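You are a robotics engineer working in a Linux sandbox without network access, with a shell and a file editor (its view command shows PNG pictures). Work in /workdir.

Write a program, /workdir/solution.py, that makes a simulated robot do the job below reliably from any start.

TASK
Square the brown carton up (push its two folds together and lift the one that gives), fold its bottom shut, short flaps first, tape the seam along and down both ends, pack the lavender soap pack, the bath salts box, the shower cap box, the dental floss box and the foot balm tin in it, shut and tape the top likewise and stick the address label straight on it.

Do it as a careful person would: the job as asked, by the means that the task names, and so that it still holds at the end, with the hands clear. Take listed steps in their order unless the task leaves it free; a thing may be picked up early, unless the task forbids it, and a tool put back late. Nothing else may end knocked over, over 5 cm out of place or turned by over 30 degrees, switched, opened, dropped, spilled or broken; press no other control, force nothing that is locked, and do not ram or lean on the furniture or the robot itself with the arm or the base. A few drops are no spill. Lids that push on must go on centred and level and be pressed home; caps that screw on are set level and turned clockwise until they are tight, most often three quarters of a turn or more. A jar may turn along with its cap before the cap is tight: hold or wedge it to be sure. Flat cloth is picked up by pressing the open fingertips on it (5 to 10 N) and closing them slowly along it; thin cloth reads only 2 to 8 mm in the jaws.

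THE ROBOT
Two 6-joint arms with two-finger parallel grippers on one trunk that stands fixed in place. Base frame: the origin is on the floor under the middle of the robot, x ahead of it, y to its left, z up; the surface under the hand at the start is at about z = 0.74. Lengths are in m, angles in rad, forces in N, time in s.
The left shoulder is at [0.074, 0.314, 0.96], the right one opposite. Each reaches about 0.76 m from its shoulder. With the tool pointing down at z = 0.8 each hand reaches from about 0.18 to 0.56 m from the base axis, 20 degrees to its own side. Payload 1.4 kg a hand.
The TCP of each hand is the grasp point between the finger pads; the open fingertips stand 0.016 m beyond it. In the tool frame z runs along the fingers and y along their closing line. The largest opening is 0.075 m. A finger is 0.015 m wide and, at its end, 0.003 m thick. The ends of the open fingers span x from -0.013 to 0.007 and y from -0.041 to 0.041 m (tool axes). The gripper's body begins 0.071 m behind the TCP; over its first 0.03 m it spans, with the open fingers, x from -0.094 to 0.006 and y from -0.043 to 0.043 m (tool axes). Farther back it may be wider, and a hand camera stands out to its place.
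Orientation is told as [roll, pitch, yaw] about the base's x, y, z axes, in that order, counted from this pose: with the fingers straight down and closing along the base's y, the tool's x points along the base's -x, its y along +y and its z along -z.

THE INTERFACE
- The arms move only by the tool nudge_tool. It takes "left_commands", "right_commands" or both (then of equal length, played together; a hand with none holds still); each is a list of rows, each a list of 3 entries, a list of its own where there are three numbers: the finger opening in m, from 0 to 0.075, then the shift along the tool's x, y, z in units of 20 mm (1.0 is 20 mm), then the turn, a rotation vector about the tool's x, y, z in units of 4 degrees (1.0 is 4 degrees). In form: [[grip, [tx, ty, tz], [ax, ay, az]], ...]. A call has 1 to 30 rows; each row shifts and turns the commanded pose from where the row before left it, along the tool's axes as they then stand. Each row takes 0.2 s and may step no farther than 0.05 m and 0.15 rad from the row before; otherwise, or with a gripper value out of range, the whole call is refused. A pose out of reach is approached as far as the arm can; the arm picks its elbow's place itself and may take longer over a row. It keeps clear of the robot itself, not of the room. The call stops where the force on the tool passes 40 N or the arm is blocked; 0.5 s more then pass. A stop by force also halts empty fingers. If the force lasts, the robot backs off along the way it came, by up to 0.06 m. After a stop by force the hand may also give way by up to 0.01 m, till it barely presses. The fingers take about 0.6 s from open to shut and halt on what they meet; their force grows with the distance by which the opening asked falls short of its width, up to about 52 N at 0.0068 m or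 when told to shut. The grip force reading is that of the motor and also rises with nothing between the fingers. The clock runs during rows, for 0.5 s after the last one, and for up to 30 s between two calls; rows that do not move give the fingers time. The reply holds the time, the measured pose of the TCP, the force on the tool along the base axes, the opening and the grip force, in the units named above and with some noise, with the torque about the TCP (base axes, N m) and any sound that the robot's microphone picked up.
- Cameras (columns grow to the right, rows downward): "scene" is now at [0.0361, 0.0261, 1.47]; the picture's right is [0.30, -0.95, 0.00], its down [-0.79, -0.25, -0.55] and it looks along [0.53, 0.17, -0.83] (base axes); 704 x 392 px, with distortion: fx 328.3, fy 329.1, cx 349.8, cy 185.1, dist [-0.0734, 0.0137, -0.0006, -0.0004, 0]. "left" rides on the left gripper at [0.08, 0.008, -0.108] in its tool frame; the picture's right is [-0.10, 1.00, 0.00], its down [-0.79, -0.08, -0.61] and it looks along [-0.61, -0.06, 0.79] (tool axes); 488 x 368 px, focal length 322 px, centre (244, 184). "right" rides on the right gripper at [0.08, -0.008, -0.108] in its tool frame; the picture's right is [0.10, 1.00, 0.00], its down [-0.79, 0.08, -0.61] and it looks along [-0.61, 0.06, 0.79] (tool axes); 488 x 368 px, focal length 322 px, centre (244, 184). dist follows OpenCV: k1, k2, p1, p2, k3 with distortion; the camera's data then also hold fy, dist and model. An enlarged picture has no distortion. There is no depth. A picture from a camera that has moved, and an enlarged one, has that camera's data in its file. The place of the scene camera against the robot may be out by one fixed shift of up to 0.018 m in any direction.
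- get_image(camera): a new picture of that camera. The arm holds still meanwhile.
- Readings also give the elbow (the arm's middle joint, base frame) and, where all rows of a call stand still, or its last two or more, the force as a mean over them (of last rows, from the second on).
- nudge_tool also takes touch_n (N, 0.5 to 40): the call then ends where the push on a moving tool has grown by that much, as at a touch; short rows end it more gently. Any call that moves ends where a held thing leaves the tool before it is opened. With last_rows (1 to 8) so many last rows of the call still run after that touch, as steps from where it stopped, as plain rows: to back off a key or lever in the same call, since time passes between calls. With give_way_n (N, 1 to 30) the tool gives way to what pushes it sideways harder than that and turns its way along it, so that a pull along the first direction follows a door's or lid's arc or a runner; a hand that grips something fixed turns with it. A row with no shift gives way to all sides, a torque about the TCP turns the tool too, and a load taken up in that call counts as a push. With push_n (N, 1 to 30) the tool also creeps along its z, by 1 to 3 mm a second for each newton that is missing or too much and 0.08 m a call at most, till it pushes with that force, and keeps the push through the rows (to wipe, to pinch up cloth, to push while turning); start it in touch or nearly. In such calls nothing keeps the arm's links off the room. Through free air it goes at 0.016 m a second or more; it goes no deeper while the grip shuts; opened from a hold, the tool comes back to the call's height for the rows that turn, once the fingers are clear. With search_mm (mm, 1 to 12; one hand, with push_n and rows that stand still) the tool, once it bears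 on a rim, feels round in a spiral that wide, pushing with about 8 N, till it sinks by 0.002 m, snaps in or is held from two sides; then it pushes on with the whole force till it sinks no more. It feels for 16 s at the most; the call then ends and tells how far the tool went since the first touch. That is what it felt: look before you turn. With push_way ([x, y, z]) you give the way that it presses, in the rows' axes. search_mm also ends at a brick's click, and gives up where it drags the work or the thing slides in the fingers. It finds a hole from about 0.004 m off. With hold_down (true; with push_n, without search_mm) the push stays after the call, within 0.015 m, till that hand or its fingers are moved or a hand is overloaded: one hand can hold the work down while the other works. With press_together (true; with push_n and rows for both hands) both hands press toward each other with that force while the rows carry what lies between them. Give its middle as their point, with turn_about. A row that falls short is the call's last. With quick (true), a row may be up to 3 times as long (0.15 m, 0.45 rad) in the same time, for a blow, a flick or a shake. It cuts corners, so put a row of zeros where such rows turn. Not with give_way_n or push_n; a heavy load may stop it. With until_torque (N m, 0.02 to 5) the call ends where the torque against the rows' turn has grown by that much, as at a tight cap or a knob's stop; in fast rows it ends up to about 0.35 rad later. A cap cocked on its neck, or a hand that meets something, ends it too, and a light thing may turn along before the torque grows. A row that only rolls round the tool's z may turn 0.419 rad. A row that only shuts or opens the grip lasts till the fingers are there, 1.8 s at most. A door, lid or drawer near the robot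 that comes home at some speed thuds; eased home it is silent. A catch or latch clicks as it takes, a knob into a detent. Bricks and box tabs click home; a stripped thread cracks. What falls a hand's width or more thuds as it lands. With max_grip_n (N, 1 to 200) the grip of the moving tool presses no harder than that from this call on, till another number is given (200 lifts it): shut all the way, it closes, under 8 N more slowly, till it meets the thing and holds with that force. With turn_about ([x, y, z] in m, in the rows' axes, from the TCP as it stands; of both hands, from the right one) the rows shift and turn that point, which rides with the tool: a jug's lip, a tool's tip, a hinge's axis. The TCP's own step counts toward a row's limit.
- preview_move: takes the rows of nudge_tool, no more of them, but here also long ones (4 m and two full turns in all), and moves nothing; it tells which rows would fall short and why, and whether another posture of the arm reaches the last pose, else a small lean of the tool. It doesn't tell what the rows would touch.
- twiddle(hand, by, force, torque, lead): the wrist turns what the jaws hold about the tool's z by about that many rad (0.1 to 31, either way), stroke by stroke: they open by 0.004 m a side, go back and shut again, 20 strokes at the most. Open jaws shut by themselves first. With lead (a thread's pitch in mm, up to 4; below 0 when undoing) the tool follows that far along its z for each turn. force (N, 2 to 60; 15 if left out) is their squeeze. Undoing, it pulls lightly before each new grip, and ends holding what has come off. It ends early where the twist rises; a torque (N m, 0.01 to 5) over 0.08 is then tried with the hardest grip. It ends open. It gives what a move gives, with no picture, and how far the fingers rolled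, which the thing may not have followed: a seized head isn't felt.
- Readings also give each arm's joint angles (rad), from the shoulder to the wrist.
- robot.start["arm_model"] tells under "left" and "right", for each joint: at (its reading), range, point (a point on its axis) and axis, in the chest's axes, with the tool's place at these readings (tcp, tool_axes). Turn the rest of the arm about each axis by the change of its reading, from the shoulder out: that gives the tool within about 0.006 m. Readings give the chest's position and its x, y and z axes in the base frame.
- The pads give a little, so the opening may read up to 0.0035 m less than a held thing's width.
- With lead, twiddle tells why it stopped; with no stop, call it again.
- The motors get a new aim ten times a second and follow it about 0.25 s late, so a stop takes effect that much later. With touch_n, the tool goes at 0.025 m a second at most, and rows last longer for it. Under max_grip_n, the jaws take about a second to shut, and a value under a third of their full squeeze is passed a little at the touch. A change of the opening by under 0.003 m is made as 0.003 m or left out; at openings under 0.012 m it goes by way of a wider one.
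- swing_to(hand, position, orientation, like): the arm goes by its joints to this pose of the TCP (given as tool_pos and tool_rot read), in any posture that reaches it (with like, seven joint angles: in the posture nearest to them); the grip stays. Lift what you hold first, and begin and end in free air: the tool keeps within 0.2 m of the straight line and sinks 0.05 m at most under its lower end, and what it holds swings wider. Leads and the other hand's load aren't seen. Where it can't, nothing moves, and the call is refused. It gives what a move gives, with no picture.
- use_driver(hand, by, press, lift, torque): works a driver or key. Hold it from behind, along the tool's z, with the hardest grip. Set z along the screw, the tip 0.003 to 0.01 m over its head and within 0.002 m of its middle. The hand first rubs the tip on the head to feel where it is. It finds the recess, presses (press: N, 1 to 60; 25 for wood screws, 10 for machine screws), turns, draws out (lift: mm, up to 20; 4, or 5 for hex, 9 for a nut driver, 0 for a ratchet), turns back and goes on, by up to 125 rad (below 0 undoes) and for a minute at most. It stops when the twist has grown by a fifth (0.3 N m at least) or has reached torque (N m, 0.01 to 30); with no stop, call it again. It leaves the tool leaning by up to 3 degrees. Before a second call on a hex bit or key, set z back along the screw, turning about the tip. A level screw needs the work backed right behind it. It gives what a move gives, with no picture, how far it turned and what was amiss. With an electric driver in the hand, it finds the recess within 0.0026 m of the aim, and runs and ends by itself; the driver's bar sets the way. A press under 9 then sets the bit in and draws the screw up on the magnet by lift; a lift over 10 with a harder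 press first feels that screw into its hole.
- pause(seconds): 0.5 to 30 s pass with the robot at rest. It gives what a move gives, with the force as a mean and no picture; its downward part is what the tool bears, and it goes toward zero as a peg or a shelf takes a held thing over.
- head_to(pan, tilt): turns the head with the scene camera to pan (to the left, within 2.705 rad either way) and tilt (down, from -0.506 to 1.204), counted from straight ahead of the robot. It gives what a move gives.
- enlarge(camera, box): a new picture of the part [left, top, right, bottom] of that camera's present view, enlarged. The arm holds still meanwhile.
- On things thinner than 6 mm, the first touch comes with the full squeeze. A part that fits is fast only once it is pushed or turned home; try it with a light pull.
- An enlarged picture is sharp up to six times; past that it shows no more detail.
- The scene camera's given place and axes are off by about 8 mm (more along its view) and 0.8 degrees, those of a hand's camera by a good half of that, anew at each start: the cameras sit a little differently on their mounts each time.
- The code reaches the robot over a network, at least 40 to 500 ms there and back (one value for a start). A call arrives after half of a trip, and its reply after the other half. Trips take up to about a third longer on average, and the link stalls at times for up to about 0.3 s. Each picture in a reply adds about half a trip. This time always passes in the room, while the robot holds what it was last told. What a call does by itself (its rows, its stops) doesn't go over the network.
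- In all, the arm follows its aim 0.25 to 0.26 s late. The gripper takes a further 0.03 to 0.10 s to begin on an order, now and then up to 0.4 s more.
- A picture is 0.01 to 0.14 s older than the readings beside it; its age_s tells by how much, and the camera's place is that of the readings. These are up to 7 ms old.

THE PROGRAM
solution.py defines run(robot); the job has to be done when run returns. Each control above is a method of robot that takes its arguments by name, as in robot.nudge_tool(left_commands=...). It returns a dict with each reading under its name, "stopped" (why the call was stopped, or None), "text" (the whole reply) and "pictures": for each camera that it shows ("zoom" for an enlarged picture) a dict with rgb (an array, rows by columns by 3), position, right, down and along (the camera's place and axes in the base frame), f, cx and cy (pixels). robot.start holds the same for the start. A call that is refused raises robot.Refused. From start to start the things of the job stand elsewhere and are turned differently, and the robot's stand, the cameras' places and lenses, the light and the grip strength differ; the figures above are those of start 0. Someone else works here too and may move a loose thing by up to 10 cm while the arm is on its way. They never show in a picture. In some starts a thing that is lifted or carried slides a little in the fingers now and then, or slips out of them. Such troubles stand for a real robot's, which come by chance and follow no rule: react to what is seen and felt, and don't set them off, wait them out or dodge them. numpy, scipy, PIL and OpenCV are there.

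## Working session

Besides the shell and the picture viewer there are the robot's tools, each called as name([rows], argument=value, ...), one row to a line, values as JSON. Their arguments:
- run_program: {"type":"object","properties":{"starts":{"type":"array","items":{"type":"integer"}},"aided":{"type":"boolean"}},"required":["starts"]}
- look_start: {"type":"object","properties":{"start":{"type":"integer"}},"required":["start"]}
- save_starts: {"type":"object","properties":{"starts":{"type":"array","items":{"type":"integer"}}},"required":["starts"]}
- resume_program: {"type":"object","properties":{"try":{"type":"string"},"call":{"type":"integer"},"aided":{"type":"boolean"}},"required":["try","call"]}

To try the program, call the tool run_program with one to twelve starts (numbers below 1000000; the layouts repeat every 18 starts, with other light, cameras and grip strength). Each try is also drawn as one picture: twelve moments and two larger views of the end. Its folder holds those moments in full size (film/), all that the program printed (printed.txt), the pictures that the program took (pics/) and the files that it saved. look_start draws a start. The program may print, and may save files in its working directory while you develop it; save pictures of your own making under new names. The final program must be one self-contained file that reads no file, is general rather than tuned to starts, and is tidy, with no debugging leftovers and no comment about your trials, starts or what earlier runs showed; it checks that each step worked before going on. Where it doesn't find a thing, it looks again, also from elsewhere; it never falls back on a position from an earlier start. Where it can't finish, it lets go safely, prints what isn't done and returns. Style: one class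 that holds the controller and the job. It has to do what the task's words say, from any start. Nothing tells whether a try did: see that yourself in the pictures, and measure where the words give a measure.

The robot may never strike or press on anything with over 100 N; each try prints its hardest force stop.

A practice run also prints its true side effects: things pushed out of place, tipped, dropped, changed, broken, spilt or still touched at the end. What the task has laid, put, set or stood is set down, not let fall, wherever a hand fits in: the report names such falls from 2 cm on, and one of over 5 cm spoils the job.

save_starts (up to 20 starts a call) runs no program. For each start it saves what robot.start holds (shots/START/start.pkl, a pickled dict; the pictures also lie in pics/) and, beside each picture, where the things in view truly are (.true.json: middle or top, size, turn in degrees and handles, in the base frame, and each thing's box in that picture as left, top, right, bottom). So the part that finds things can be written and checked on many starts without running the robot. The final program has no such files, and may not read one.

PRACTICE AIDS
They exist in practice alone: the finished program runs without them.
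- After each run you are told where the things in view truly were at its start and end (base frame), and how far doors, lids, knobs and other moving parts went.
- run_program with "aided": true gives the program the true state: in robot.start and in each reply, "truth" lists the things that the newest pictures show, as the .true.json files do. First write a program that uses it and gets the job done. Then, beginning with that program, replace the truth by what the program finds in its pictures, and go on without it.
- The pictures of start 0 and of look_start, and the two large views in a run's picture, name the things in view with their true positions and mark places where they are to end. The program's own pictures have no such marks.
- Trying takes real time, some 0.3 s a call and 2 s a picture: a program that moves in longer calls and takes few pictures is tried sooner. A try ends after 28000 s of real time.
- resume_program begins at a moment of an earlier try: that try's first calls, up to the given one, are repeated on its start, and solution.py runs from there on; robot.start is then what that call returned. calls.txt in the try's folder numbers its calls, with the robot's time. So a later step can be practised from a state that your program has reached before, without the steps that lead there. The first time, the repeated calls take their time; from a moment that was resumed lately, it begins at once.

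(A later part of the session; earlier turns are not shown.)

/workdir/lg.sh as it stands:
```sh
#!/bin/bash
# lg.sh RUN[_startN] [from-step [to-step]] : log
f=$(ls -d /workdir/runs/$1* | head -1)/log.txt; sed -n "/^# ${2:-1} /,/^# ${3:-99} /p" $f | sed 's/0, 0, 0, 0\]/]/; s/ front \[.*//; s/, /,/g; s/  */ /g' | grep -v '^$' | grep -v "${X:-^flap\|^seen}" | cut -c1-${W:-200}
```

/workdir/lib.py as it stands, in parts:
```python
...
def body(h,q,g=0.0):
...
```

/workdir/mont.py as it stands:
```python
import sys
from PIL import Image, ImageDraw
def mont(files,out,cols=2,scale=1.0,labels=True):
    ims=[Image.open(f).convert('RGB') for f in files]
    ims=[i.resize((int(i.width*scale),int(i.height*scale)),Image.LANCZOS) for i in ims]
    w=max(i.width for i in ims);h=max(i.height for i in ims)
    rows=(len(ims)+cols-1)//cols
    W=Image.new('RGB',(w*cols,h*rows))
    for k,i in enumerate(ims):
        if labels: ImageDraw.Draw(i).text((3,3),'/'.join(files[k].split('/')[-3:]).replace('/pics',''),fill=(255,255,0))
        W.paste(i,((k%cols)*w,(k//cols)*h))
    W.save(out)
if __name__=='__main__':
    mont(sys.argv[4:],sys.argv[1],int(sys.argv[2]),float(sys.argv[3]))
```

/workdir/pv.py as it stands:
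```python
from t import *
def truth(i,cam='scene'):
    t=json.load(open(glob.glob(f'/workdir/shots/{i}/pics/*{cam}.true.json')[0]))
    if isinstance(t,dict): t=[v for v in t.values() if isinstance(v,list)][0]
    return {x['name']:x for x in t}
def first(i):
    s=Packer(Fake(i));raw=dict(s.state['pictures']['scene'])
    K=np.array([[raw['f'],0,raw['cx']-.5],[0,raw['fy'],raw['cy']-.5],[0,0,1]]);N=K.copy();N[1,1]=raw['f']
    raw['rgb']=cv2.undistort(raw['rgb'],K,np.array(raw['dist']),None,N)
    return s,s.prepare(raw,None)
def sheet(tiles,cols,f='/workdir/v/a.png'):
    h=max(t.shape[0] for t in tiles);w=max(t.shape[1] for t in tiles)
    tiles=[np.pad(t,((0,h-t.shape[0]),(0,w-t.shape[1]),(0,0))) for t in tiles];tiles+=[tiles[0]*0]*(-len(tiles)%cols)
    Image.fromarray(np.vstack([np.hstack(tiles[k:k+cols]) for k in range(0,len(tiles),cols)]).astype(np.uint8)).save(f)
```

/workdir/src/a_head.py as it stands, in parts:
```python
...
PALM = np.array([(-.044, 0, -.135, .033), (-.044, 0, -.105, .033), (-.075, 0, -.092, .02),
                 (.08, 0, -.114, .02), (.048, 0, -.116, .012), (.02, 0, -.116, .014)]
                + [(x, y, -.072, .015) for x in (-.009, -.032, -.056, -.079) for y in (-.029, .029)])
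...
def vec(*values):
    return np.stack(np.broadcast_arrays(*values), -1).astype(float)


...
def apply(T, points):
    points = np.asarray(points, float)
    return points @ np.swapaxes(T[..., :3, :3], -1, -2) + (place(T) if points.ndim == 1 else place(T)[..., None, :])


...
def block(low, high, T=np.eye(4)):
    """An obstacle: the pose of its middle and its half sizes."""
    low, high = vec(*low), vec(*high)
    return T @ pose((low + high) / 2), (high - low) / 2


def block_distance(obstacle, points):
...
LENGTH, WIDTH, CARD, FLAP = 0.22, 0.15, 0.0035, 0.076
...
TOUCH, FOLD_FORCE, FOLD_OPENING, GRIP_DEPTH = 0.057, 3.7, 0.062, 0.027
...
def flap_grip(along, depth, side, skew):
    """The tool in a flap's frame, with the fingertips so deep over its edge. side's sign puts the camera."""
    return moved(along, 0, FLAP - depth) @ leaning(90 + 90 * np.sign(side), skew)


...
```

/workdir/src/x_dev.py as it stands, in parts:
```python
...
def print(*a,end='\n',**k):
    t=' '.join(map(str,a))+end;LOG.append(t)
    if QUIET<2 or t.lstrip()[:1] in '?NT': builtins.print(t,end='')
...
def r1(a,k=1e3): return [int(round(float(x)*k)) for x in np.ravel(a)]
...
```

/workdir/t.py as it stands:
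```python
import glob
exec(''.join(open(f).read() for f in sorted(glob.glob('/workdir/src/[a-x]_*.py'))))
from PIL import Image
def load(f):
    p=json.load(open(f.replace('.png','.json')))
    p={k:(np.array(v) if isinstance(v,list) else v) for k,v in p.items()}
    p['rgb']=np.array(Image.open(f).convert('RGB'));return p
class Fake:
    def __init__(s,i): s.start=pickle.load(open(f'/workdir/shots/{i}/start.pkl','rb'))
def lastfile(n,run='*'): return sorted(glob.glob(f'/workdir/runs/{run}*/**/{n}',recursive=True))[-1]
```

```bash
cd /workdir && cat src/g_pack.py; W=150 X='^seen\|^\[ \|^flap\|^!survey\|^!drag\|^!there\|^!glance' ./lg.sh 098_start3 8 13
```

```text
    # ---------------------------------------------------------------- packing the goods

    def stowing_rate(self, carton, size, spot, along, tilt, *way):
        """The room that the left hand has as it sets one of the goods down in the carton."""
        walls = placed(carton, [block((-half, -0.06, -0.05), (half, 0, HINGE[i % 2] + FLAP), wall_frame(90.0, i))
                                for i, half in enumerate([LENGTH / 2, WIDTH / 2] * 2)])
        things, (middle, half) = way_in(carton, size, spot, vec(0, 0.12, 0.3, 0.6, 1), *way), box_of(size)
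        poses, options = things @ goods_grasp(size, along, tilt), dict(opening=size[1] + 0.01, other=False)
        room = np.min([self.rate('left', poses, {'table', *GOODS}, more=walls, **options),
                       self.rate('left', poses[:, :2], set(self.room), more=placed(carton, self.packed.values()), **options) + 0.004]
                      + [block_distance(wall, apply(things @ middle, CORNERS * half)).min((-1, -2)) + 0.002 for wall in walls], 0)
        return np.minimum(room, 0.012) - 5e-5 * (np.abs(way[0]) + np.abs(way[1]) + 2 * np.abs(way[2]) + 0.2 * np.abs(way[5]))[:, 0]

    def packing_rate(self, carton, side=None):
        """How well the carton stands for the left arm, with a given side (or either) of it away from that arm."""
        way = place(carton) - vec(0.06, 0.3, 0)
        turn = yaw_of(carton) + 90 * (side or 1) - np.arctan2(way[..., 1], way[..., 0]) / DEG
        askew, rim = np.abs(wrap(turn, 360 if side else 180)), rim_of(carton, vec(0.114, 0.079, 0.05))
        apart = [0.1 * (block_distance(self.room[name][0], rim).min(-1) - 0.02) for name in GOODS if name in self.room]
        reach = np.abs(np.hypot(way[..., 0], way[..., 1]) - 0.475)
        return np.min([0.0005 * (22 - askew), 0.01 - 0.2 * np.maximum(reach - 0.055, 0)] + apart, 0).ravel()

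    def picking_rate(self, name, thing, grasp, opening):
        return self.rate('left', raised(thing @ grasp, vec(0, 0.04, 0.08)), ('table', name), opening=opening, other=False,
                         more=self.panels()[:8])

    def shift(self, name):
        """Takes one of the goods in whatever way there is room for, and sets it down where there is more."""
        size, thing = self.sizes[name], self.things[name]
        step, carton = 90 if size[0] < 0.065 else 180, placed(self.carton, [self.hull()])[0]

        def rating(turn, askew, tilt, x, y, yaw):
            spot, grasp = flat_pose(x, y, yaw), spun(Z, askew) @ turned_grasp(size, turn, 0, tilt, step)
            points = apply(spot, box_points(size))
            there = np.min([self.picking_rate(name, spot, grasp, OPEN),
                            self.picking_rate(name, spot, turned_grasp(size, 0, 0, 25), OPEN),
                            self.free_space(points, (name,)) - 0.01, block_distance(carton, points).min((-1, -2)) - 0.02,
                            self.on_table(points).min((-1, -2)) - 0.01], 0)
            return (np.minimum(self.picking_rate(name, thing, grasp, OPEN), there).clip(None, 0.015) + 0.2 * there.clip(None, 0.03)
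                    - (3e-4 * np.abs(askew) + 2e-5 * np.abs(tilt))[:, 0])

        (turn, askew, tilt, *spot), rate = self.search(
            rating, [(-180, 180), (-15, 15), (-30, 62), (0.25, 0.55), (0, 0.6), (-180, 180)], 0.015)
        print('!shift', name, r1([turn, askew, tilt], 1), np.round(spot, 2), r1([rate]))
        self.demand(rate, f'take the {name}')
        self.take('left', name, spun(Z, askew) @ turned_grasp(size, turn, 0, tilt, step), OPEN)
        self.lay('left', flat_pose(*spot))
        self.park('left')

    def pack(self, name):
        """Packs a thing in the row along the wall that lies away from the left arm. Each row has a wall of its own."""
        if name in self.packed:
            return
        row = next(row for row in ROWS if name in row)
        side = next((np.sign(T[1, 3]) * (1 if other in row else -1) for other, (T, _) in self.packed.items()), None)
        self.arrange(lambda carton, spare: self.packing_rate(carton + 0 * spare[..., None, None], side), [(0, 1)], 0.004,
                     360 if side else 180)

        def rating(turn, along, tilt, *way):
            picking = self.picking_rate(name, self.things[name], turned_grasp(size, turn, along, tilt), opening)
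            stowing = self.stowing_rate(self.carton, size, row[name], along, tilt, *way)
            return np.minimum(stowing, picking - 0.004) + 0.05 * np.minimum(picking, 0.025)

        for attempt in range(3):
            self.find(name)
            size, opening = self.sizes[name], min(self.sizes[name][1] + 0.024, OPEN)
            (turn, along, tilt, *way), rate = self.search(rating, [(-180, 180)] + PACKING_RANGES, 0.005)
            print('!pack', name, np.round([turn, along, tilt, *way], 2), r1([rate]))
            if rate > 0.003 - 0.004 * attempt or attempt == 2:
                break
            self.shift(name)
        self.demand(rate, f'pack the {name}')
        self.take('left', name, turned_grasp(size, turn, along, tilt), opening)
        shares = np.r_[np.linspace(1, 0.2, 9), 0.13, 0.08, 0.04, 0.015, 0, -0.005]
        poses = way_in(self.carton, size, row[name], shares, *way) @ goods_grasp(size, along, tilt)
        self.travel('left', poses[0])
        self.check_grip('left')
        self.follow('left', poses)
        self.rep('down', 0, C=floor_of(self.carton))
        self.load['left'] = None
        self.release('left', min(self.state['left_grip_width'] + 0.011, OPEN))
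        self.follow('left', poses[-2::-1])
        if not self.lies_in_carton(name):
            self.find(name)
            raise Trouble(f'the {name} is not in the carton')

    def views_inside(self):
        self.park(*HANDS)
        yield self.scene_picture(place(self.carton), 0.18)
        for q in self.viewpoints('left', place(self.carton), 3, 20):
            self.travel('left', forward('left', q))
            yield self.hand_picture('left')

    def lies_in_carton(self, name):
        """Looks for a thing's colour on the carton's floor, and notes the thing as packed where it shows."""
        floor, (hue, spread, levels, _) = floor_of(self.carton), LOOKS[name]
        points = vec(np.arange(-0.11, 0.11, 0.002)[:, None], np.arange(-0.074, 0.075, 0.002), self.sizes[name][2])
        for picture in self.views_inside():
            hues, saturation, _ = colours(picture['rgb'])
            alike = (np.abs(wrap(hues - hue)) < spread) * (saturation > levels[1]) * picture['clear']
            seen = sample(alike, project(picture, apply(floor, points))) > 0.9
            t = self.truth(name); print('!in', picture['hand'], seen.sum(), seen.any() and r1(points[seen].mean(0)), t and (r1(apply(inv(floor),t['centre'])),t['yaw'],t['tilt']))
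            if seen.sum() > 100:
                spot = floor @ moved(*points[seen].mean(0)[:2], 0)
                self.packed[name], = placed(inv(self.carton) @ spot, [box_of(self.sizes[name])])
                self.weight += 0.5
                return True
        return False
# 8 packing the lavender soap pack t=611 cpu=67
!here [0.293] [8]
found lavender s [338,285,-87] [-1,-2,0] 12
!pack lavender soap pack [-103.62 0.59 27.25 0.54 18. -6.79 0. -0.02 0.44 -0.52] [10]
found lavender l [336,281,-88] [-3,-6,-1] 23
down l[60,34,30]F[0,-1,1]w49.9 r[405,78,252]F[0,1,-2]w23.4 C[377,-5,792]y52t90 LTF=5.3 
!in None 443 [45,35,28] ([53,37,13],50.0,0)
# 9 packing the bath salts box t=646 cpu=68
!here [0.141] [8]
found bath s [436,242,12] [-2,-5,-1] 18
!pack bath salts box [-55.84 0.6 40.55 -3.8 16.93 -2.86 -0. -0.02 1.64 0.43] [10]
found bath l [428,245,11] [-10,-2,-2] 32
MOVED bath salts box [-63,-49,0,2,0] take:1905 pack:2182
? step 9 the bath salts box is not between the fingers pack:2182 take:1908 check_grip:1922
!in None 0 False ([-159,-205,11],-165.0,0)
!in left 0 False ([-159,-205,11],-165.0,0)
!in left 0 False ([-159,-205,11],-165.0,0)
!in left 0 False ([-159,-205,11],-165.0,0)
found bath s [374,195,-166] [-1,-3,-1] 14
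!here [0.222] [8]
found bath s [374,195,-166] [-1,-3,-1] 14
!pack bath salts box [-97.22 0.54 34.23 -0.87 16.61 -0.05 -0. -0.05 -1.69 0.8 ] [11]
found bath l [368,196,-166] [-7,-2,-1] 41
down l[-59,31,29]F[0,-1,0]w44.5 r[405,81,253]F[0,0,-1]w45.6 C[377,-6,792]y52t90 
!in None 530 [-52,29,38] ([-61,33,18],-129.0,0)
# 10 packing the shower cap box t=710 cpu=71
!here [0.474] [-77]
!here [0.955] [-46]
!here [0.435] [10]
found shower s [440,378,-84] [0,-3,0] 10
!pack shower cap box [45.1 -0.6 18.93 -0.89 14.75 -8. -0.04 -0.03 0.23 -0.37] [2]
!shift shower cap box [75,0,0] [ 0.39 0.53 16.42] [21]
found shower l [437,380,-85] [-3,-1,-1] 16
? step 10 the arm was stopped: stopped in row 5 (left hand): the held thing left the tool; the commanded pose is now the measured one pack:2180 shift:
!in None 7 [-64,-13,22] ([-387,-442,3],-163.0,0)
!in left 0 False ([-387,-442,3],-163.0,0)
!in left 2 [-59,-51,22] ([-387,-442,3],-163.0,0)
!in left 0 False ([-387,-442,3],-163.0,0)
found shower s [393,537,-163] [1,-3,0] 21
!here [0.485] [10]
found shower s [393,537,-163] [1,-3,0] 24
!pack shower cap box [141.82 -0.57 19.54 -0.06 14.29 -7.47 -0.02 -0.05 -0.34 -0.68] [2]
!shift shower cap box [-110,0,0] [ 0.41 0.23 -9.86] [21]
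found shower l [391,539,-164] [-1,-1,-1] 11
found shower s [406,232,-10] [0,-4,0] 12
!pack shower cap box [-20.9 -0.6 17.1 -1.6 15.05 -9.99 -0.02 -0.05 2.32 -1. ] [1]
found shower l [403,235,-11] [-3,-1,-1] 22
down l[55,40,21]F[0,0,1]w44.1 r[386,147,253]F[0,0,0]w67.5 C[482,-96,792]y-135t90 LTF=3.8 
!in None 343 [54,38,22] ([67,40,10],-139.0,0)
# 11 packing the dental floss box t=867 cpu=89
!here [0.135] [10]
found dental s [334,389,-94] [1,-3,1] 12
!pack dental floss box [-161.25 -0.02 29.2 -2.23 18. 8.51 0.01 -0.02 1.21 0.8 ] [4]
found dental l [331,388,-95] [-2,-4,0] 28
down l[-70,38,20]F[0,0,1]w44.1 r[386,147,253]F[0,0,0]w67.5 LTF=3.8 
!in None 289 [-75,37,20] ([-83,37,9],-136.0,0)
# 12 packing the foot balm tin t=897 cpu=91
!here [0.866] [10]
found foot s [545,266,120] [-1,-5,-47] 18
!pack foot balm tin [114.09 -0.6 -15.17 5.2 15.76 9.91 0. -0.02 0.33 0.75] [5]
found foot l [547,270,120] [1,-1,-47] 25
down l[1,36,24]F[0,0,0]w49.9 r[386,147,253]F[0,0,0]w67.5 LTF=3.8 
!in None 404 [3,28,25] ([-8,37,8],-17.0,0)
# 13 folding the short flaps of the top t=931 cpu=93
```

```bash
cd /workdir && W=190 X='^seen\|^\[ ' ./lg.sh 098_start3 7 8 | sed -n 9,30p; head -3 runs/098_start3/calls.txt; awk '$0~/get_image|enlarge/' runs/098_start3/calls.txt | awk '{t=$0; if (match(t,/[0-9]+\.[0-9]+/)) {c=substr(t,RSTART,RLENGTH)+0; if (c>520 && c<600) print substr(t,1,90)}}'
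```

```text
MOVED brown carton [-1,-6,1,-1,0] ease_off:1787 stand_on_end:1847 turn_over:1890
flap l[461,313,-134]F[0,0,1]w39.8 r[92,76,100]F[1,0,1]w2.3 C[445,-150,867]y-30t90 LTF=16.1 
flap l[147,-166,680]F[-1,0,0]w39.8 r[97,78,96]F[2,0,0]w2.3 C[301,-269,858]y-3t89 LTF=13.8 
!survey [375,-276,854] [-164,90] [3,0,-1,-3,90,90,90,90] [92]
!upright [13] left 0 [ -0.08 -0.85 -40.52 0.46 -0.01 -41.79]
!survey [377,-293,854] [-163,90] [3,0,-1,-3,90,90,90,90] [57]
!glance left [0,2,-17] [57]
MOVED brown carton [11,-27,0,-1,0] take_flap:1663 stand_upright:1870 turn_over:1892
MOVED brown carton [6,-2,-3,-11,-1] grip:730 take_flap:1664 stand_upright:1870
flap l[-81,-76,101]F[1,0,1]w0.0 r[95,83,100]F[1,1,0]w2.3 BTF=-10.3 C[318,-298,855]y-15t88 LTF=6.9 
?handover
MOVED brown carton [-7,17,-1,1,0] leave_flap:1677 stand_upright:1873 turn_over:1892
!survey [384,-283,854] [174,90] [1,0,-3,-1,90,90,90,90] [91]
!upright [13] left 0 [ -0.07 -1. -37.32 0.43 -0.04 -44.32]
!survey [389,-292,854] [175,90] [1,0,-3,-1,90,90,90,90] [67]
!glance left [0,4,-9] [67]
MOVED brown carton [16,-31,0,-3,-1] take_flap:1663 stand_upright:1870 turn_over:1892
MOVED brown carton [1,-2,1,-5,0] grip:730 take_flap:1664 stand_upright:1870
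flap l[-71,-78,99]F[0,0,0]w3.1 r[93,84,104]F[1,1,-1]w2.7 BTF=-14.4 C[328,-314,855]y-22t87 LTF=6.9 
MOVED brown carton [-15,-4,-1,7,0] leave_flap:1677 stand_upright:1876 turn_over:1892
~ [-4,-4,9,-8,-3,-5]flap l[-70,-78,97]F[-1,0,-1]w2.3 r[150,-142,-121]F[-3,0,-1]w23.4 C[314,-319,854]y-16t87 LTF=5.4 
flap l[-70,-65,121]F[3,0,5]w2.3 r[408,114,198]F[0,1,-3]w23.4 C[384,-8,792]y48t86 LTF=5.4 
1 1.8 s nudge_tool
2 2.6 s swing_to
3 5.8 s nudge_tool
272 536.9 s get_image
281 554.7 s enlarge
283 563.3 s get_image
290 575.6 s enlarge
292 583.7 s get_image
```

```bash
cd /workdir && cat > pl.py <<'E'
import sys,glob,json
d=glob.glob('/workdir/runs/'+sys.argv[1]+'*')[0];a,b=map(float,sys.argv[2:4])
L=[l.split() for l in open(d+'/calls.txt')];L=[l for l in L if l[3] in('get_image','enlarge','head_to')]
F=[f for f in sorted(glob.glob(d+'/pics/*.png'),key=lambda f:int(f.split('/')[-1].split('_')[0])) if '/000_' not in f]
print(len(L),len(F),file=sys.stderr)
print(*[f'{f.split("/")[-1]}@{l[1]}' for l,f in zip(L,F) if a<=float(l[1])<=b])
E
python3 pl.py 098_start3 520 600; python3 pl.py 098_start0 530 640; cat runs/098_start3/pics/$(ls runs/098_start3/pics | grep json | sed -n 60p)
```

```text
326_left.png@536.9 333_zoom.png@554.7 335_left.png@563.3 349_zoom.png@575.6 351_zoom.png@583.7
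325_left.png@536.3 332_zoom.png@554.1 338_zoom.png@563.8 339_zoom.png@575.5 340_zoom.png@586.0 343_left.png@586.6 350_zoom.png@587.0 352_left.png@599.0 362_zoom.png@611.6 364_zoom.png@622.4 366_left.png@638.9
{"position": [0.039, 0.0052, 1.469], "right": [0.0616, -0.9981, 0.0], "down": [-0.8392, -0.0518, -0.5414], "along": [0.5403, 0.0334, -0.8408], "f": 623.8, "cx": 309.3, "cy": 173.3, "age_s": 0.095}124 122
116 114
```

```bash
cd /workdir && sed -i "s/,'head_to')/)/" pl.py && python3 pl.py 098_start3 520 600; python3 pl.py 098_start0 530 640; cd runs/098_start3/pics; python3 /workdir/mont.py /workdir/v/a.png 2 0.9 $(cd /workdir; python3 pl.py 098_start3 550 590 2>/dev/null | sed 's/@[0-9.]*//g')
```

```text
314_right.png@536.9 323_zoom.png@554.7 326_left.png@563.3 333_zoom.png@575.6 335_left.png@583.7
313_right.png@536.3 322_zoom.png@554.1 325_left.png@563.8 332_zoom.png@575.5 338_zoom.png@586.0 339_zoom.png@586.6 340_zoom.png@587.0 343_left.png@599.0 350_zoom.png@611.6 352_left.png@622.4 362_zoom.png@638.9122 122
114 114
```

View /workdir/v/a.png

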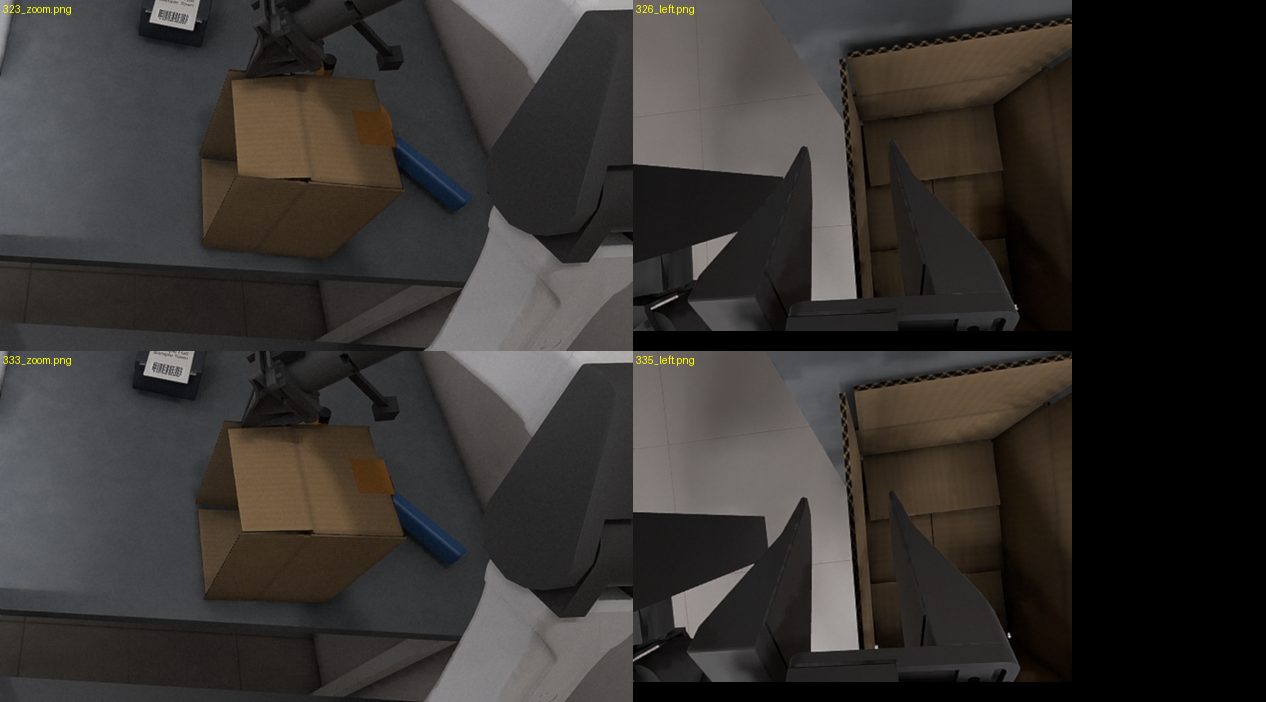

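```bash
cd /workdir && grep -n "def flap_grip" -A12 src/a_head.py; grep -n "^TIPPING_RANGES\|^DRAG_GRIPS\|^GRIP_DEPTH\|^DRAGGERS" -A1 src/a_head.py; grep -n "def arm_balls" -B22 -A24 src/a_head.py; grep -n "def corner_grip" -A8 src/a_head.py;  grep -n "def flap_frame" -B8 -A18 src/a_head.py
```

```text
326:def flap_grip(along, depth, side, skew):
327-    """The tool in a flap's frame, with the fingertips so deep over its edge. side's sign puts the camera."""
328-    return moved(along, 0, FLAP - depth) @ leaning(90 + 90 * np.sign(side), skew)
329-
330-
331-# The grips by which the carton can be dragged: a hand, a long wall, and the place, side and skew on its flap.
332-DRAGGERS = [(hand, wall) for hand in HANDS for wall in (FRONT, BACK)]
333-DRAG_GRIPS = vec(*np.meshgrid(np.linspace(-0.08, 0.08, 7), (-1, 1), np.linspace(-65, 65, 11))).reshape(-1, 3)
334-
335-
336-def placed(T, blocks):
337-    return [(T @ B, half) for B, half in blocks]
338-
332:DRAGGERS = [(hand, wall) for hand in HANDS for wall in (FRONT, BACK)]
333:DRAG_GRIPS = vec(*np.meshgrid(np.linspace(-0.08, 0.08, 7), (-1, 1), np.linspace(-65, 65, 11))).reshape(-1, 3)
334-
--
362:TIPPING_RANGES = [(-0.08, 0.08), (-1, 1), (-65, 65), (0.3, 0.55), (-0.28, 0.15), (-120, 120)]
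363-
169-    z = d[..., 2] + WRIST_DROP * np.cos(pitch)
170-    cosine = (r * r + z * z - UPPER_ARM ** 2 - FOREARM ** 2) / (2 * UPPER_ARM * FOREARM)
171-    bend = np.arccos(np.clip(cosine, -1, 1))
172-    q1 = np.arctan2(r, z) - np.arctan2(FOREARM * np.sin(bend), UPPER_ARM + FOREARM * np.cos(bend))
173-    q2 = bend + FOREARM_BEND
174-    wrist = wrap(pitch - q1 - q2 + np.pi, 2 * np.pi)
175-    q = np.stack([-side * azimuth, q1, q2, wrist, np.pi / 2 + side * yaw, side * roll], -1)
176-    margin = np.minimum(np.minimum(q - Q_MIN, Q_MAX - q).min(-1), bend - 0.25)
177-    return q, margin - np.maximum(np.abs(cosine) - 1, 0)
178-
179-
180-def bend_for(hand, q, push):
181-    """How far the joints give under a push: a force, then its place on the tool, then a moment."""
182-    if push is None:
183-        return 0
184-    points, axes, tcp, R = chain(hand, q)
185-    size = push.shape[-1]
186-    at = tcp + (R @ (Z * TIP if size == 3 else push[..., 3:6])[..., None])[..., 0]
187-    torques = (np.cross(axes, at[..., None, :] - points) * push[..., None, :3]).sum(-1)
188-    return (torques + ((axes * push[..., None, 6:]).sum(-1) if size == 9 else 0)) / STIFFNESS
189-
190-
191:def arm_balls(hand, q, opening, extra=None):
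192-    """Centres (..., n, 3) and radii of the balls that fill an arm and what it holds."""
193-    points, axes, tcp, R = chain(hand, q)
194-    shoulder, elbow, knuckle, wrist = (points[..., i, :] for i in range(1, 5))
195-    along = unit(knuckle - elbow)
196-    above = np.cos(FOREARM_BEND) * np.cross(along, axes[..., 2, :]) + np.sin(FOREARM_BEND) * along
197-    root, ahead = elbow + 0.06 * above, axes[..., 4, :] * SIDE[hand]
198-    balls = [(shoulder + (elbow - shoulder) * t, .045) for t in (.3, .55, .8, 1)]
199-    balls += [(root + (knuckle - root) * t, r)
200-              for t, r in ((.1, .048), (.3, .043), (.5, .04), (.7, .037), (.85, .037), (1, .042))]
201-    balls += [(wrist + .062 * ahead, .042), (wrist + .05 * ahead + .04 * unit(knuckle - wrist), .04),
202-              (wrist, .036), (wrist + .03 * ahead, .036)]
203-    finger = FINGER + vec(0, opening / 2, 0, 0)
204-    local = np.vstack([PALM, finger, finger * vec(1, -1, 1, 1)] + ([] if extra is None else [extra]))
205-    centres = tcp[..., None, :] + local[:, :3] @ np.swapaxes(R, -1, -2)
206-    return (np.concatenate([np.stack([c for c, _ in balls], -2), centres], -2),
207-            np.r_[[r for _, r in balls], local[:, 3]])
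208-
209-
210-def ball_gap(centres, radii, others, sizes):
211-    a, b = centres.astype(np.float32), np.swapaxes(others, -1, -2).astype(np.float32)
212-    gaps = a @ (-2 * b)
213-    gaps += np.einsum('...i,...i', a, a)[..., None]
214-    gaps += np.einsum('...ij,...ij->...j', b, b)[..., None, :] + 1e-6
215-    np.sqrt(gaps, out=gaps)
380:def corner_grip(wall, end, height, tilt):
381-    """The tool at one end of a long flap, reaching in through the slot between the flaps."""
382-    return flap_frame(90.0, wall, 0.0) @ flap_grip(end * CORNER_GRIP, height, end, 180 - tilt)
383-
384-
385-def roller_push(seam, along, upward):
386-    force = np.multiply(seam[..., :3, 0], along[..., None]) + upward[..., None] * Z
387-    return np.concatenate(np.broadcast_arrays(force, apply(inv(TAPING), ROLLER)), -1)
388-
248-
249-def wall_frame(shear, wall):
250-    """The middle of a wall's inner face: x along the wall, y inward."""
251-    if wall % 2:
252-        return spun(Z, 90 * wall - 90) @ moved(LENGTH / 2, 0, 0) @ spun(Z, shear)
253-    return spun(Z, 90 * wall) @ pose(-WIDTH / 2 * vec(np.cos(shear * DEG), np.sin(shear * DEG), 0))
254-
255-
256:def flap_frame(shear, wall, angle, end=UPPER):
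257-    """The middle of a flap's hinge: x along it, z toward the flap's edge. The angle counts inward."""
258-    return wall_frame(shear, wall) @ spun(Y, 180 * end) @ moved(0, -CARD / 2, HINGE[wall % 2]) @ spun(-X, angle)
259-
260-
261-def carton_panels(shear, flaps=np.zeros((2, 4))):
262-    """The four walls, the upper flaps and the lower flaps as blocks."""
263-    halves = [LENGTH / 2, WIDTH / 2] * 2
264-    walls = [block((-half - 0.001, -CARD, -HINGE[i % 2]), (half + 0.001, 0, HINGE[i % 2]), wall_frame(shear, i))
265-             for i, half in enumerate(halves)]
266-    return walls + [block((SLOT - half, -CARD / 2, 0), (half - SLOT, CARD / 2, FLAP),
267-                          flap_frame(shear, i, flaps[end][i], end))
268-                    for end in (UPPER, LOWER) for i, half in enumerate(halves)]
269-
270-
271-def standing(x, y, yaw, tilt=90.0, lift=0.0):
272-    """The carton's frame when it stands on its lower flaps, or, while flat, leans at a tilt from the table."""
273-    height = (HINGE[0] + FLAP) * np.sin(tilt * DEG) + (CARD + WIDTH / 2 * np.sin(FLAT * DEG)) * np.cos(tilt * DEG)
274-    return flat_pose(x, y, yaw, TABLE + height + lift) @ spun(X, 90 - tilt)
```

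```bash
cd /workdir && grep -n "^PALM\|^FINGER\|GRIP_DEPTH" -A2 src/a_head.py | head -24; cat > m9.py <<'E'
from pv import *
for side in(-1,1):
  for sk in range(-65,66,13):
    T=flap_grip(0,GRIP_DEPTH,side,sk)
    P=apply(T,PALM[:,:3]);body=apply(T,vec(np.linspace(-.094,.006,11),0,-.071))
    fl=block((-.11,-.002,0),(.11,.002,FLAP))
    print(side,sk,r1([(block_distance(fl,P)-PALM[:,3]).min(),(body[:,2]-FLAP).min()]),end=' | ')
  print()
E
python3 m9.py; grep -h '!drag\|!upright' runs/09[78]*/log.txt | grep -o '\(left\|right\) [02] \[[^]]*\]' | awk '{$1=$1};1' | cut -c1-34 | tr '\n' ';'
```

```text
27:PALM = np.array([(-.044, 0, -.135, .033), (-.044, 0, -.105, .033), (-.075, 0, -.092, .02),
28-                 (.08, 0, -.114, .02), (.048, 0, -.116, .012), (.02, 0, -.116, .014)]
29-                + [(x, y, -.072, .015) for x in (-.009, -.032, -.056, -.079) for y in (-.029, .029)])
30:FINGER = np.array([(x, .011, -.054, .013) for x in (-.009, -.032, -.056, -.079)]
31-                  + [(-.007, .008, -.033, .01), (-.026, .008, -.033, .01), (-.045, .007, -.033, .009),
32-                     (-.005, .003, -.014, .007), (-.018, .003, -.014, .007), (-.031, .003, -.016, .007),
--
34:FINGERTIPS = np.r_[35:41, 48:54]
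35-
36-
--
243:TOUCH, FOLD_FORCE, FOLD_OPENING, GRIP_DEPTH = 0.057, 3.7, 0.062, 0.027
244-FOLDING_RANGES = [(52, 65), (12, 32)] * 2
245-FRONT, RIGHT, BACK, LEFT = range(4)
-1 -65 [-15, -75] | -1 -52 [-15, -48] | -1 -39 [-1, -19] | -1 -26 [17, 10] | -1 -13 [34, 37] | -1 0 [52, 60] | -1 13 [51, 56] | -1 26 [38, 49] | -1 39 [21, 37] | -1 52 [17, 22] | -1 65 [7, 4] | 
1 -65 [-15, -75] | 1 -52 [-15, -48] | 1 -39 [-1, -19] | 1 -26 [17, 10] | 1 -13 [34, 37] | 1 0 [52, 60] | 1 13 [51, 56] | 1 26 [38, 49] | 1 39 [21, 37] | 1 52 [17, 22] | 1 65 [7, 4] | 
left 2 [ 0. -1. 52.];left 0 [0. 1. 0.];left 0 [ 0.08 1. 65. ];right 0 [ 0. -1. 13.];right 0 [ 0. 1. 13.];left 2 [ 0. -1. 52.];left 0 [ 0. 1. 13.];left 2 [-0.08 -1. 65. ];left 2 [ 0. -1. 52.];left 0 [0. 1. 0.];left 0 [ 0.08 1. 65. ];left 2 [ -0.04 -0.71 -15.8 0.42 -0;left 2 [ -0.08 -0.37 -43.15 0.43 -;left 2 [ -0.07 0.86 35.83 0.43 -0.;left 2 [ 0. 1. 26.];right 0 [-0.05 1. 13. ];right 0 [ 0. 1. 13.];left 0 [ 0. -1. 13.];right 2 [ 0. -1. 52.];left 0 [-0.08 -1. 65. ];left 2 [ 0. -1. 65.];left 0 [ 0. 1. 39.];right 0 [ 0.08 -1. -39. ];left 2 [ -0.05 -0.46 -35.58 0.42 -;right 0 [ 0. -1. 13.];right 0 [0. 1. 0.];right 0 [0. 1. 0.];left 0 [ 0. -1. 65.];left 0 [-0.08 -1. 65. ];left 2 [ 0. -1. 39.];left 0 [ 0. -1. -39.];right 2 [ 0.08 1. 65. ];left 0 [ -0.08 -0.85 -40.52 0.46 -;left 0 [ -0.07 -1. -37.32 0.43 -0.;left 0 [ 0. -1. 13.];left 2 [ 0. 1. 26.];left 2 [ 0. -1. 13.];left 0 [ 0.03 1. 26. ];
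```

```bash
cd /workdir && cat src/e_fold.py | sed -n 48,95p; cat ed.py; cat dryall.sh
```

```text
            raise Trouble('the short flaps do not fold')
        self.robot.pause(seconds=8)
        self.rep('held',.2)
        rest = rest_after(peak)
        sweep(dict.fromkeys(HANDS, np.linspace(peak, rest - 12, 10)),
              dict.fromkeys(HANDS, FOLD_FORCE * np.linspace(0.6, -0.3, 10).clip(0)))
        self.play({hand: self.steps(hand, raised(at(hand, rest - 12)[1], vec(0.02, 0.04, 0.06))) for hand in HANDS})
        self.flaps[UPPER, 1::2], self.shear = rest, 90.0
        self.look_over(2, (6, 0, 6, 0))

    def crease(self, wall):
        """Grips a long flap and bends it in, pressing the carton onto the table."""
        rest = self.flaps[UPPER, wall]
        others = [panel for i, panel in enumerate(carton_panels(self.shear, self.flaps)[:8]) if i != 4 + wall]

        def way(carton, along, side, skew, angle, shares):
            return carton @ flap_frame(self.shear, wall, rest + (angle - rest) * shares) @ flap_grip(along, GRIP_DEPTH, side, skew)

        def hand_rate(hand, carton, *choice):
            poses = way(carton, *choice, np.linspace(0, 1, 4))
            near = placed(raised(carton, -0.004), others)
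            room = np.minimum(self.rate(hand, poses, (), -8 * Z, opening=0.004, other=False, more=near),
                              self.rate(hand, poses[:, :3] @ moved(0, 0, -0.048), (), opening=0.036, other=False))
            return np.minimum(room, 0.006) + 3e-4 * (choice[3][:, 0] - 80) - 1e-5 * np.abs(choice[2][:, 0])

        def rating(carton, *choice):
            return np.maximum(*(hand_rate(hand, carton, *choice) for hand in HANDS))

        choice = self.arrange(rating, [(-0.085, 0.085), (-1, 1), (-70, 70), (70, 82)], 0.003, 360)
        hand = max(HANDS, key=lambda hand: hand_rate(hand, self.carton, *choice[:, None, None]))
        along, side, skew, angle = choice
        self.park(OTHER[hand])
        self.take_flap(hand, way(np.eye(4), *choice, 0.0))
        hinge = apply(inv(flap_grip(along, GRIP_DEPTH, side, skew)), (along, 0, 0))
        axis = (self.carton @ wall_frame(self.shear, wall))[:3, 0]

        def pushes(presses, torques):
            return np.array([np.r_[-press * Z, hinge, -torque * axis] for press, torque in zip(presses, torques)])

        shares = np.linspace(0, 1, 16)
        self.follow(hand, way(self.carton, *choice, shares), push=pushes([8] * 16, np.minimum(2 * shares, 0.4)))
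        self.robot.pause(seconds=6)
        self.check_flap(hand)
        self.flaps[UPPER, wall], easing = rest_after(angle), np.linspace(0.7, 0, 8)
        shares = np.linspace(1, (self.flaps[UPPER, wall] - rest) / (angle - rest), 8)
        self.follow(hand, way(self.carton, *choice, shares), push=pushes(8 * easing, 0.4 * easing))
        self.leave_flap(hand)
        self.look_over(0, (6, 0, 6, 0))
def sub(f,a,b,n=1):
    f='/workdir/src/'+f;s=open(f).read();assert s.count(a)>=1,(f,a);open(f,'w').write(s.replace(a,b) if n==0 else s.replace(a,b,n))
def cut(f,a,b,new):
    f='/workdir/src/'+f;s=open(f).read();i=s.index(a);j=s.index(b,i) if b else len(s);open(f,'w').write(s[:i]+new+s[j:])
#!/bin/bash
cd /workdir; cp solution.py /tmp/sol.py; echo ${@:-0 1 2 3 4 5 7 8 9 10 11 12 13 14 15 16 17} | tr ' ' '\n' | SOL=/tmp/sol.py xargs -P2 -n1 python3 dry.py -q > /tmp/dryall.txt 2>&1; sort -n -s /tmp/dryall.txt | cut -c1-330
```

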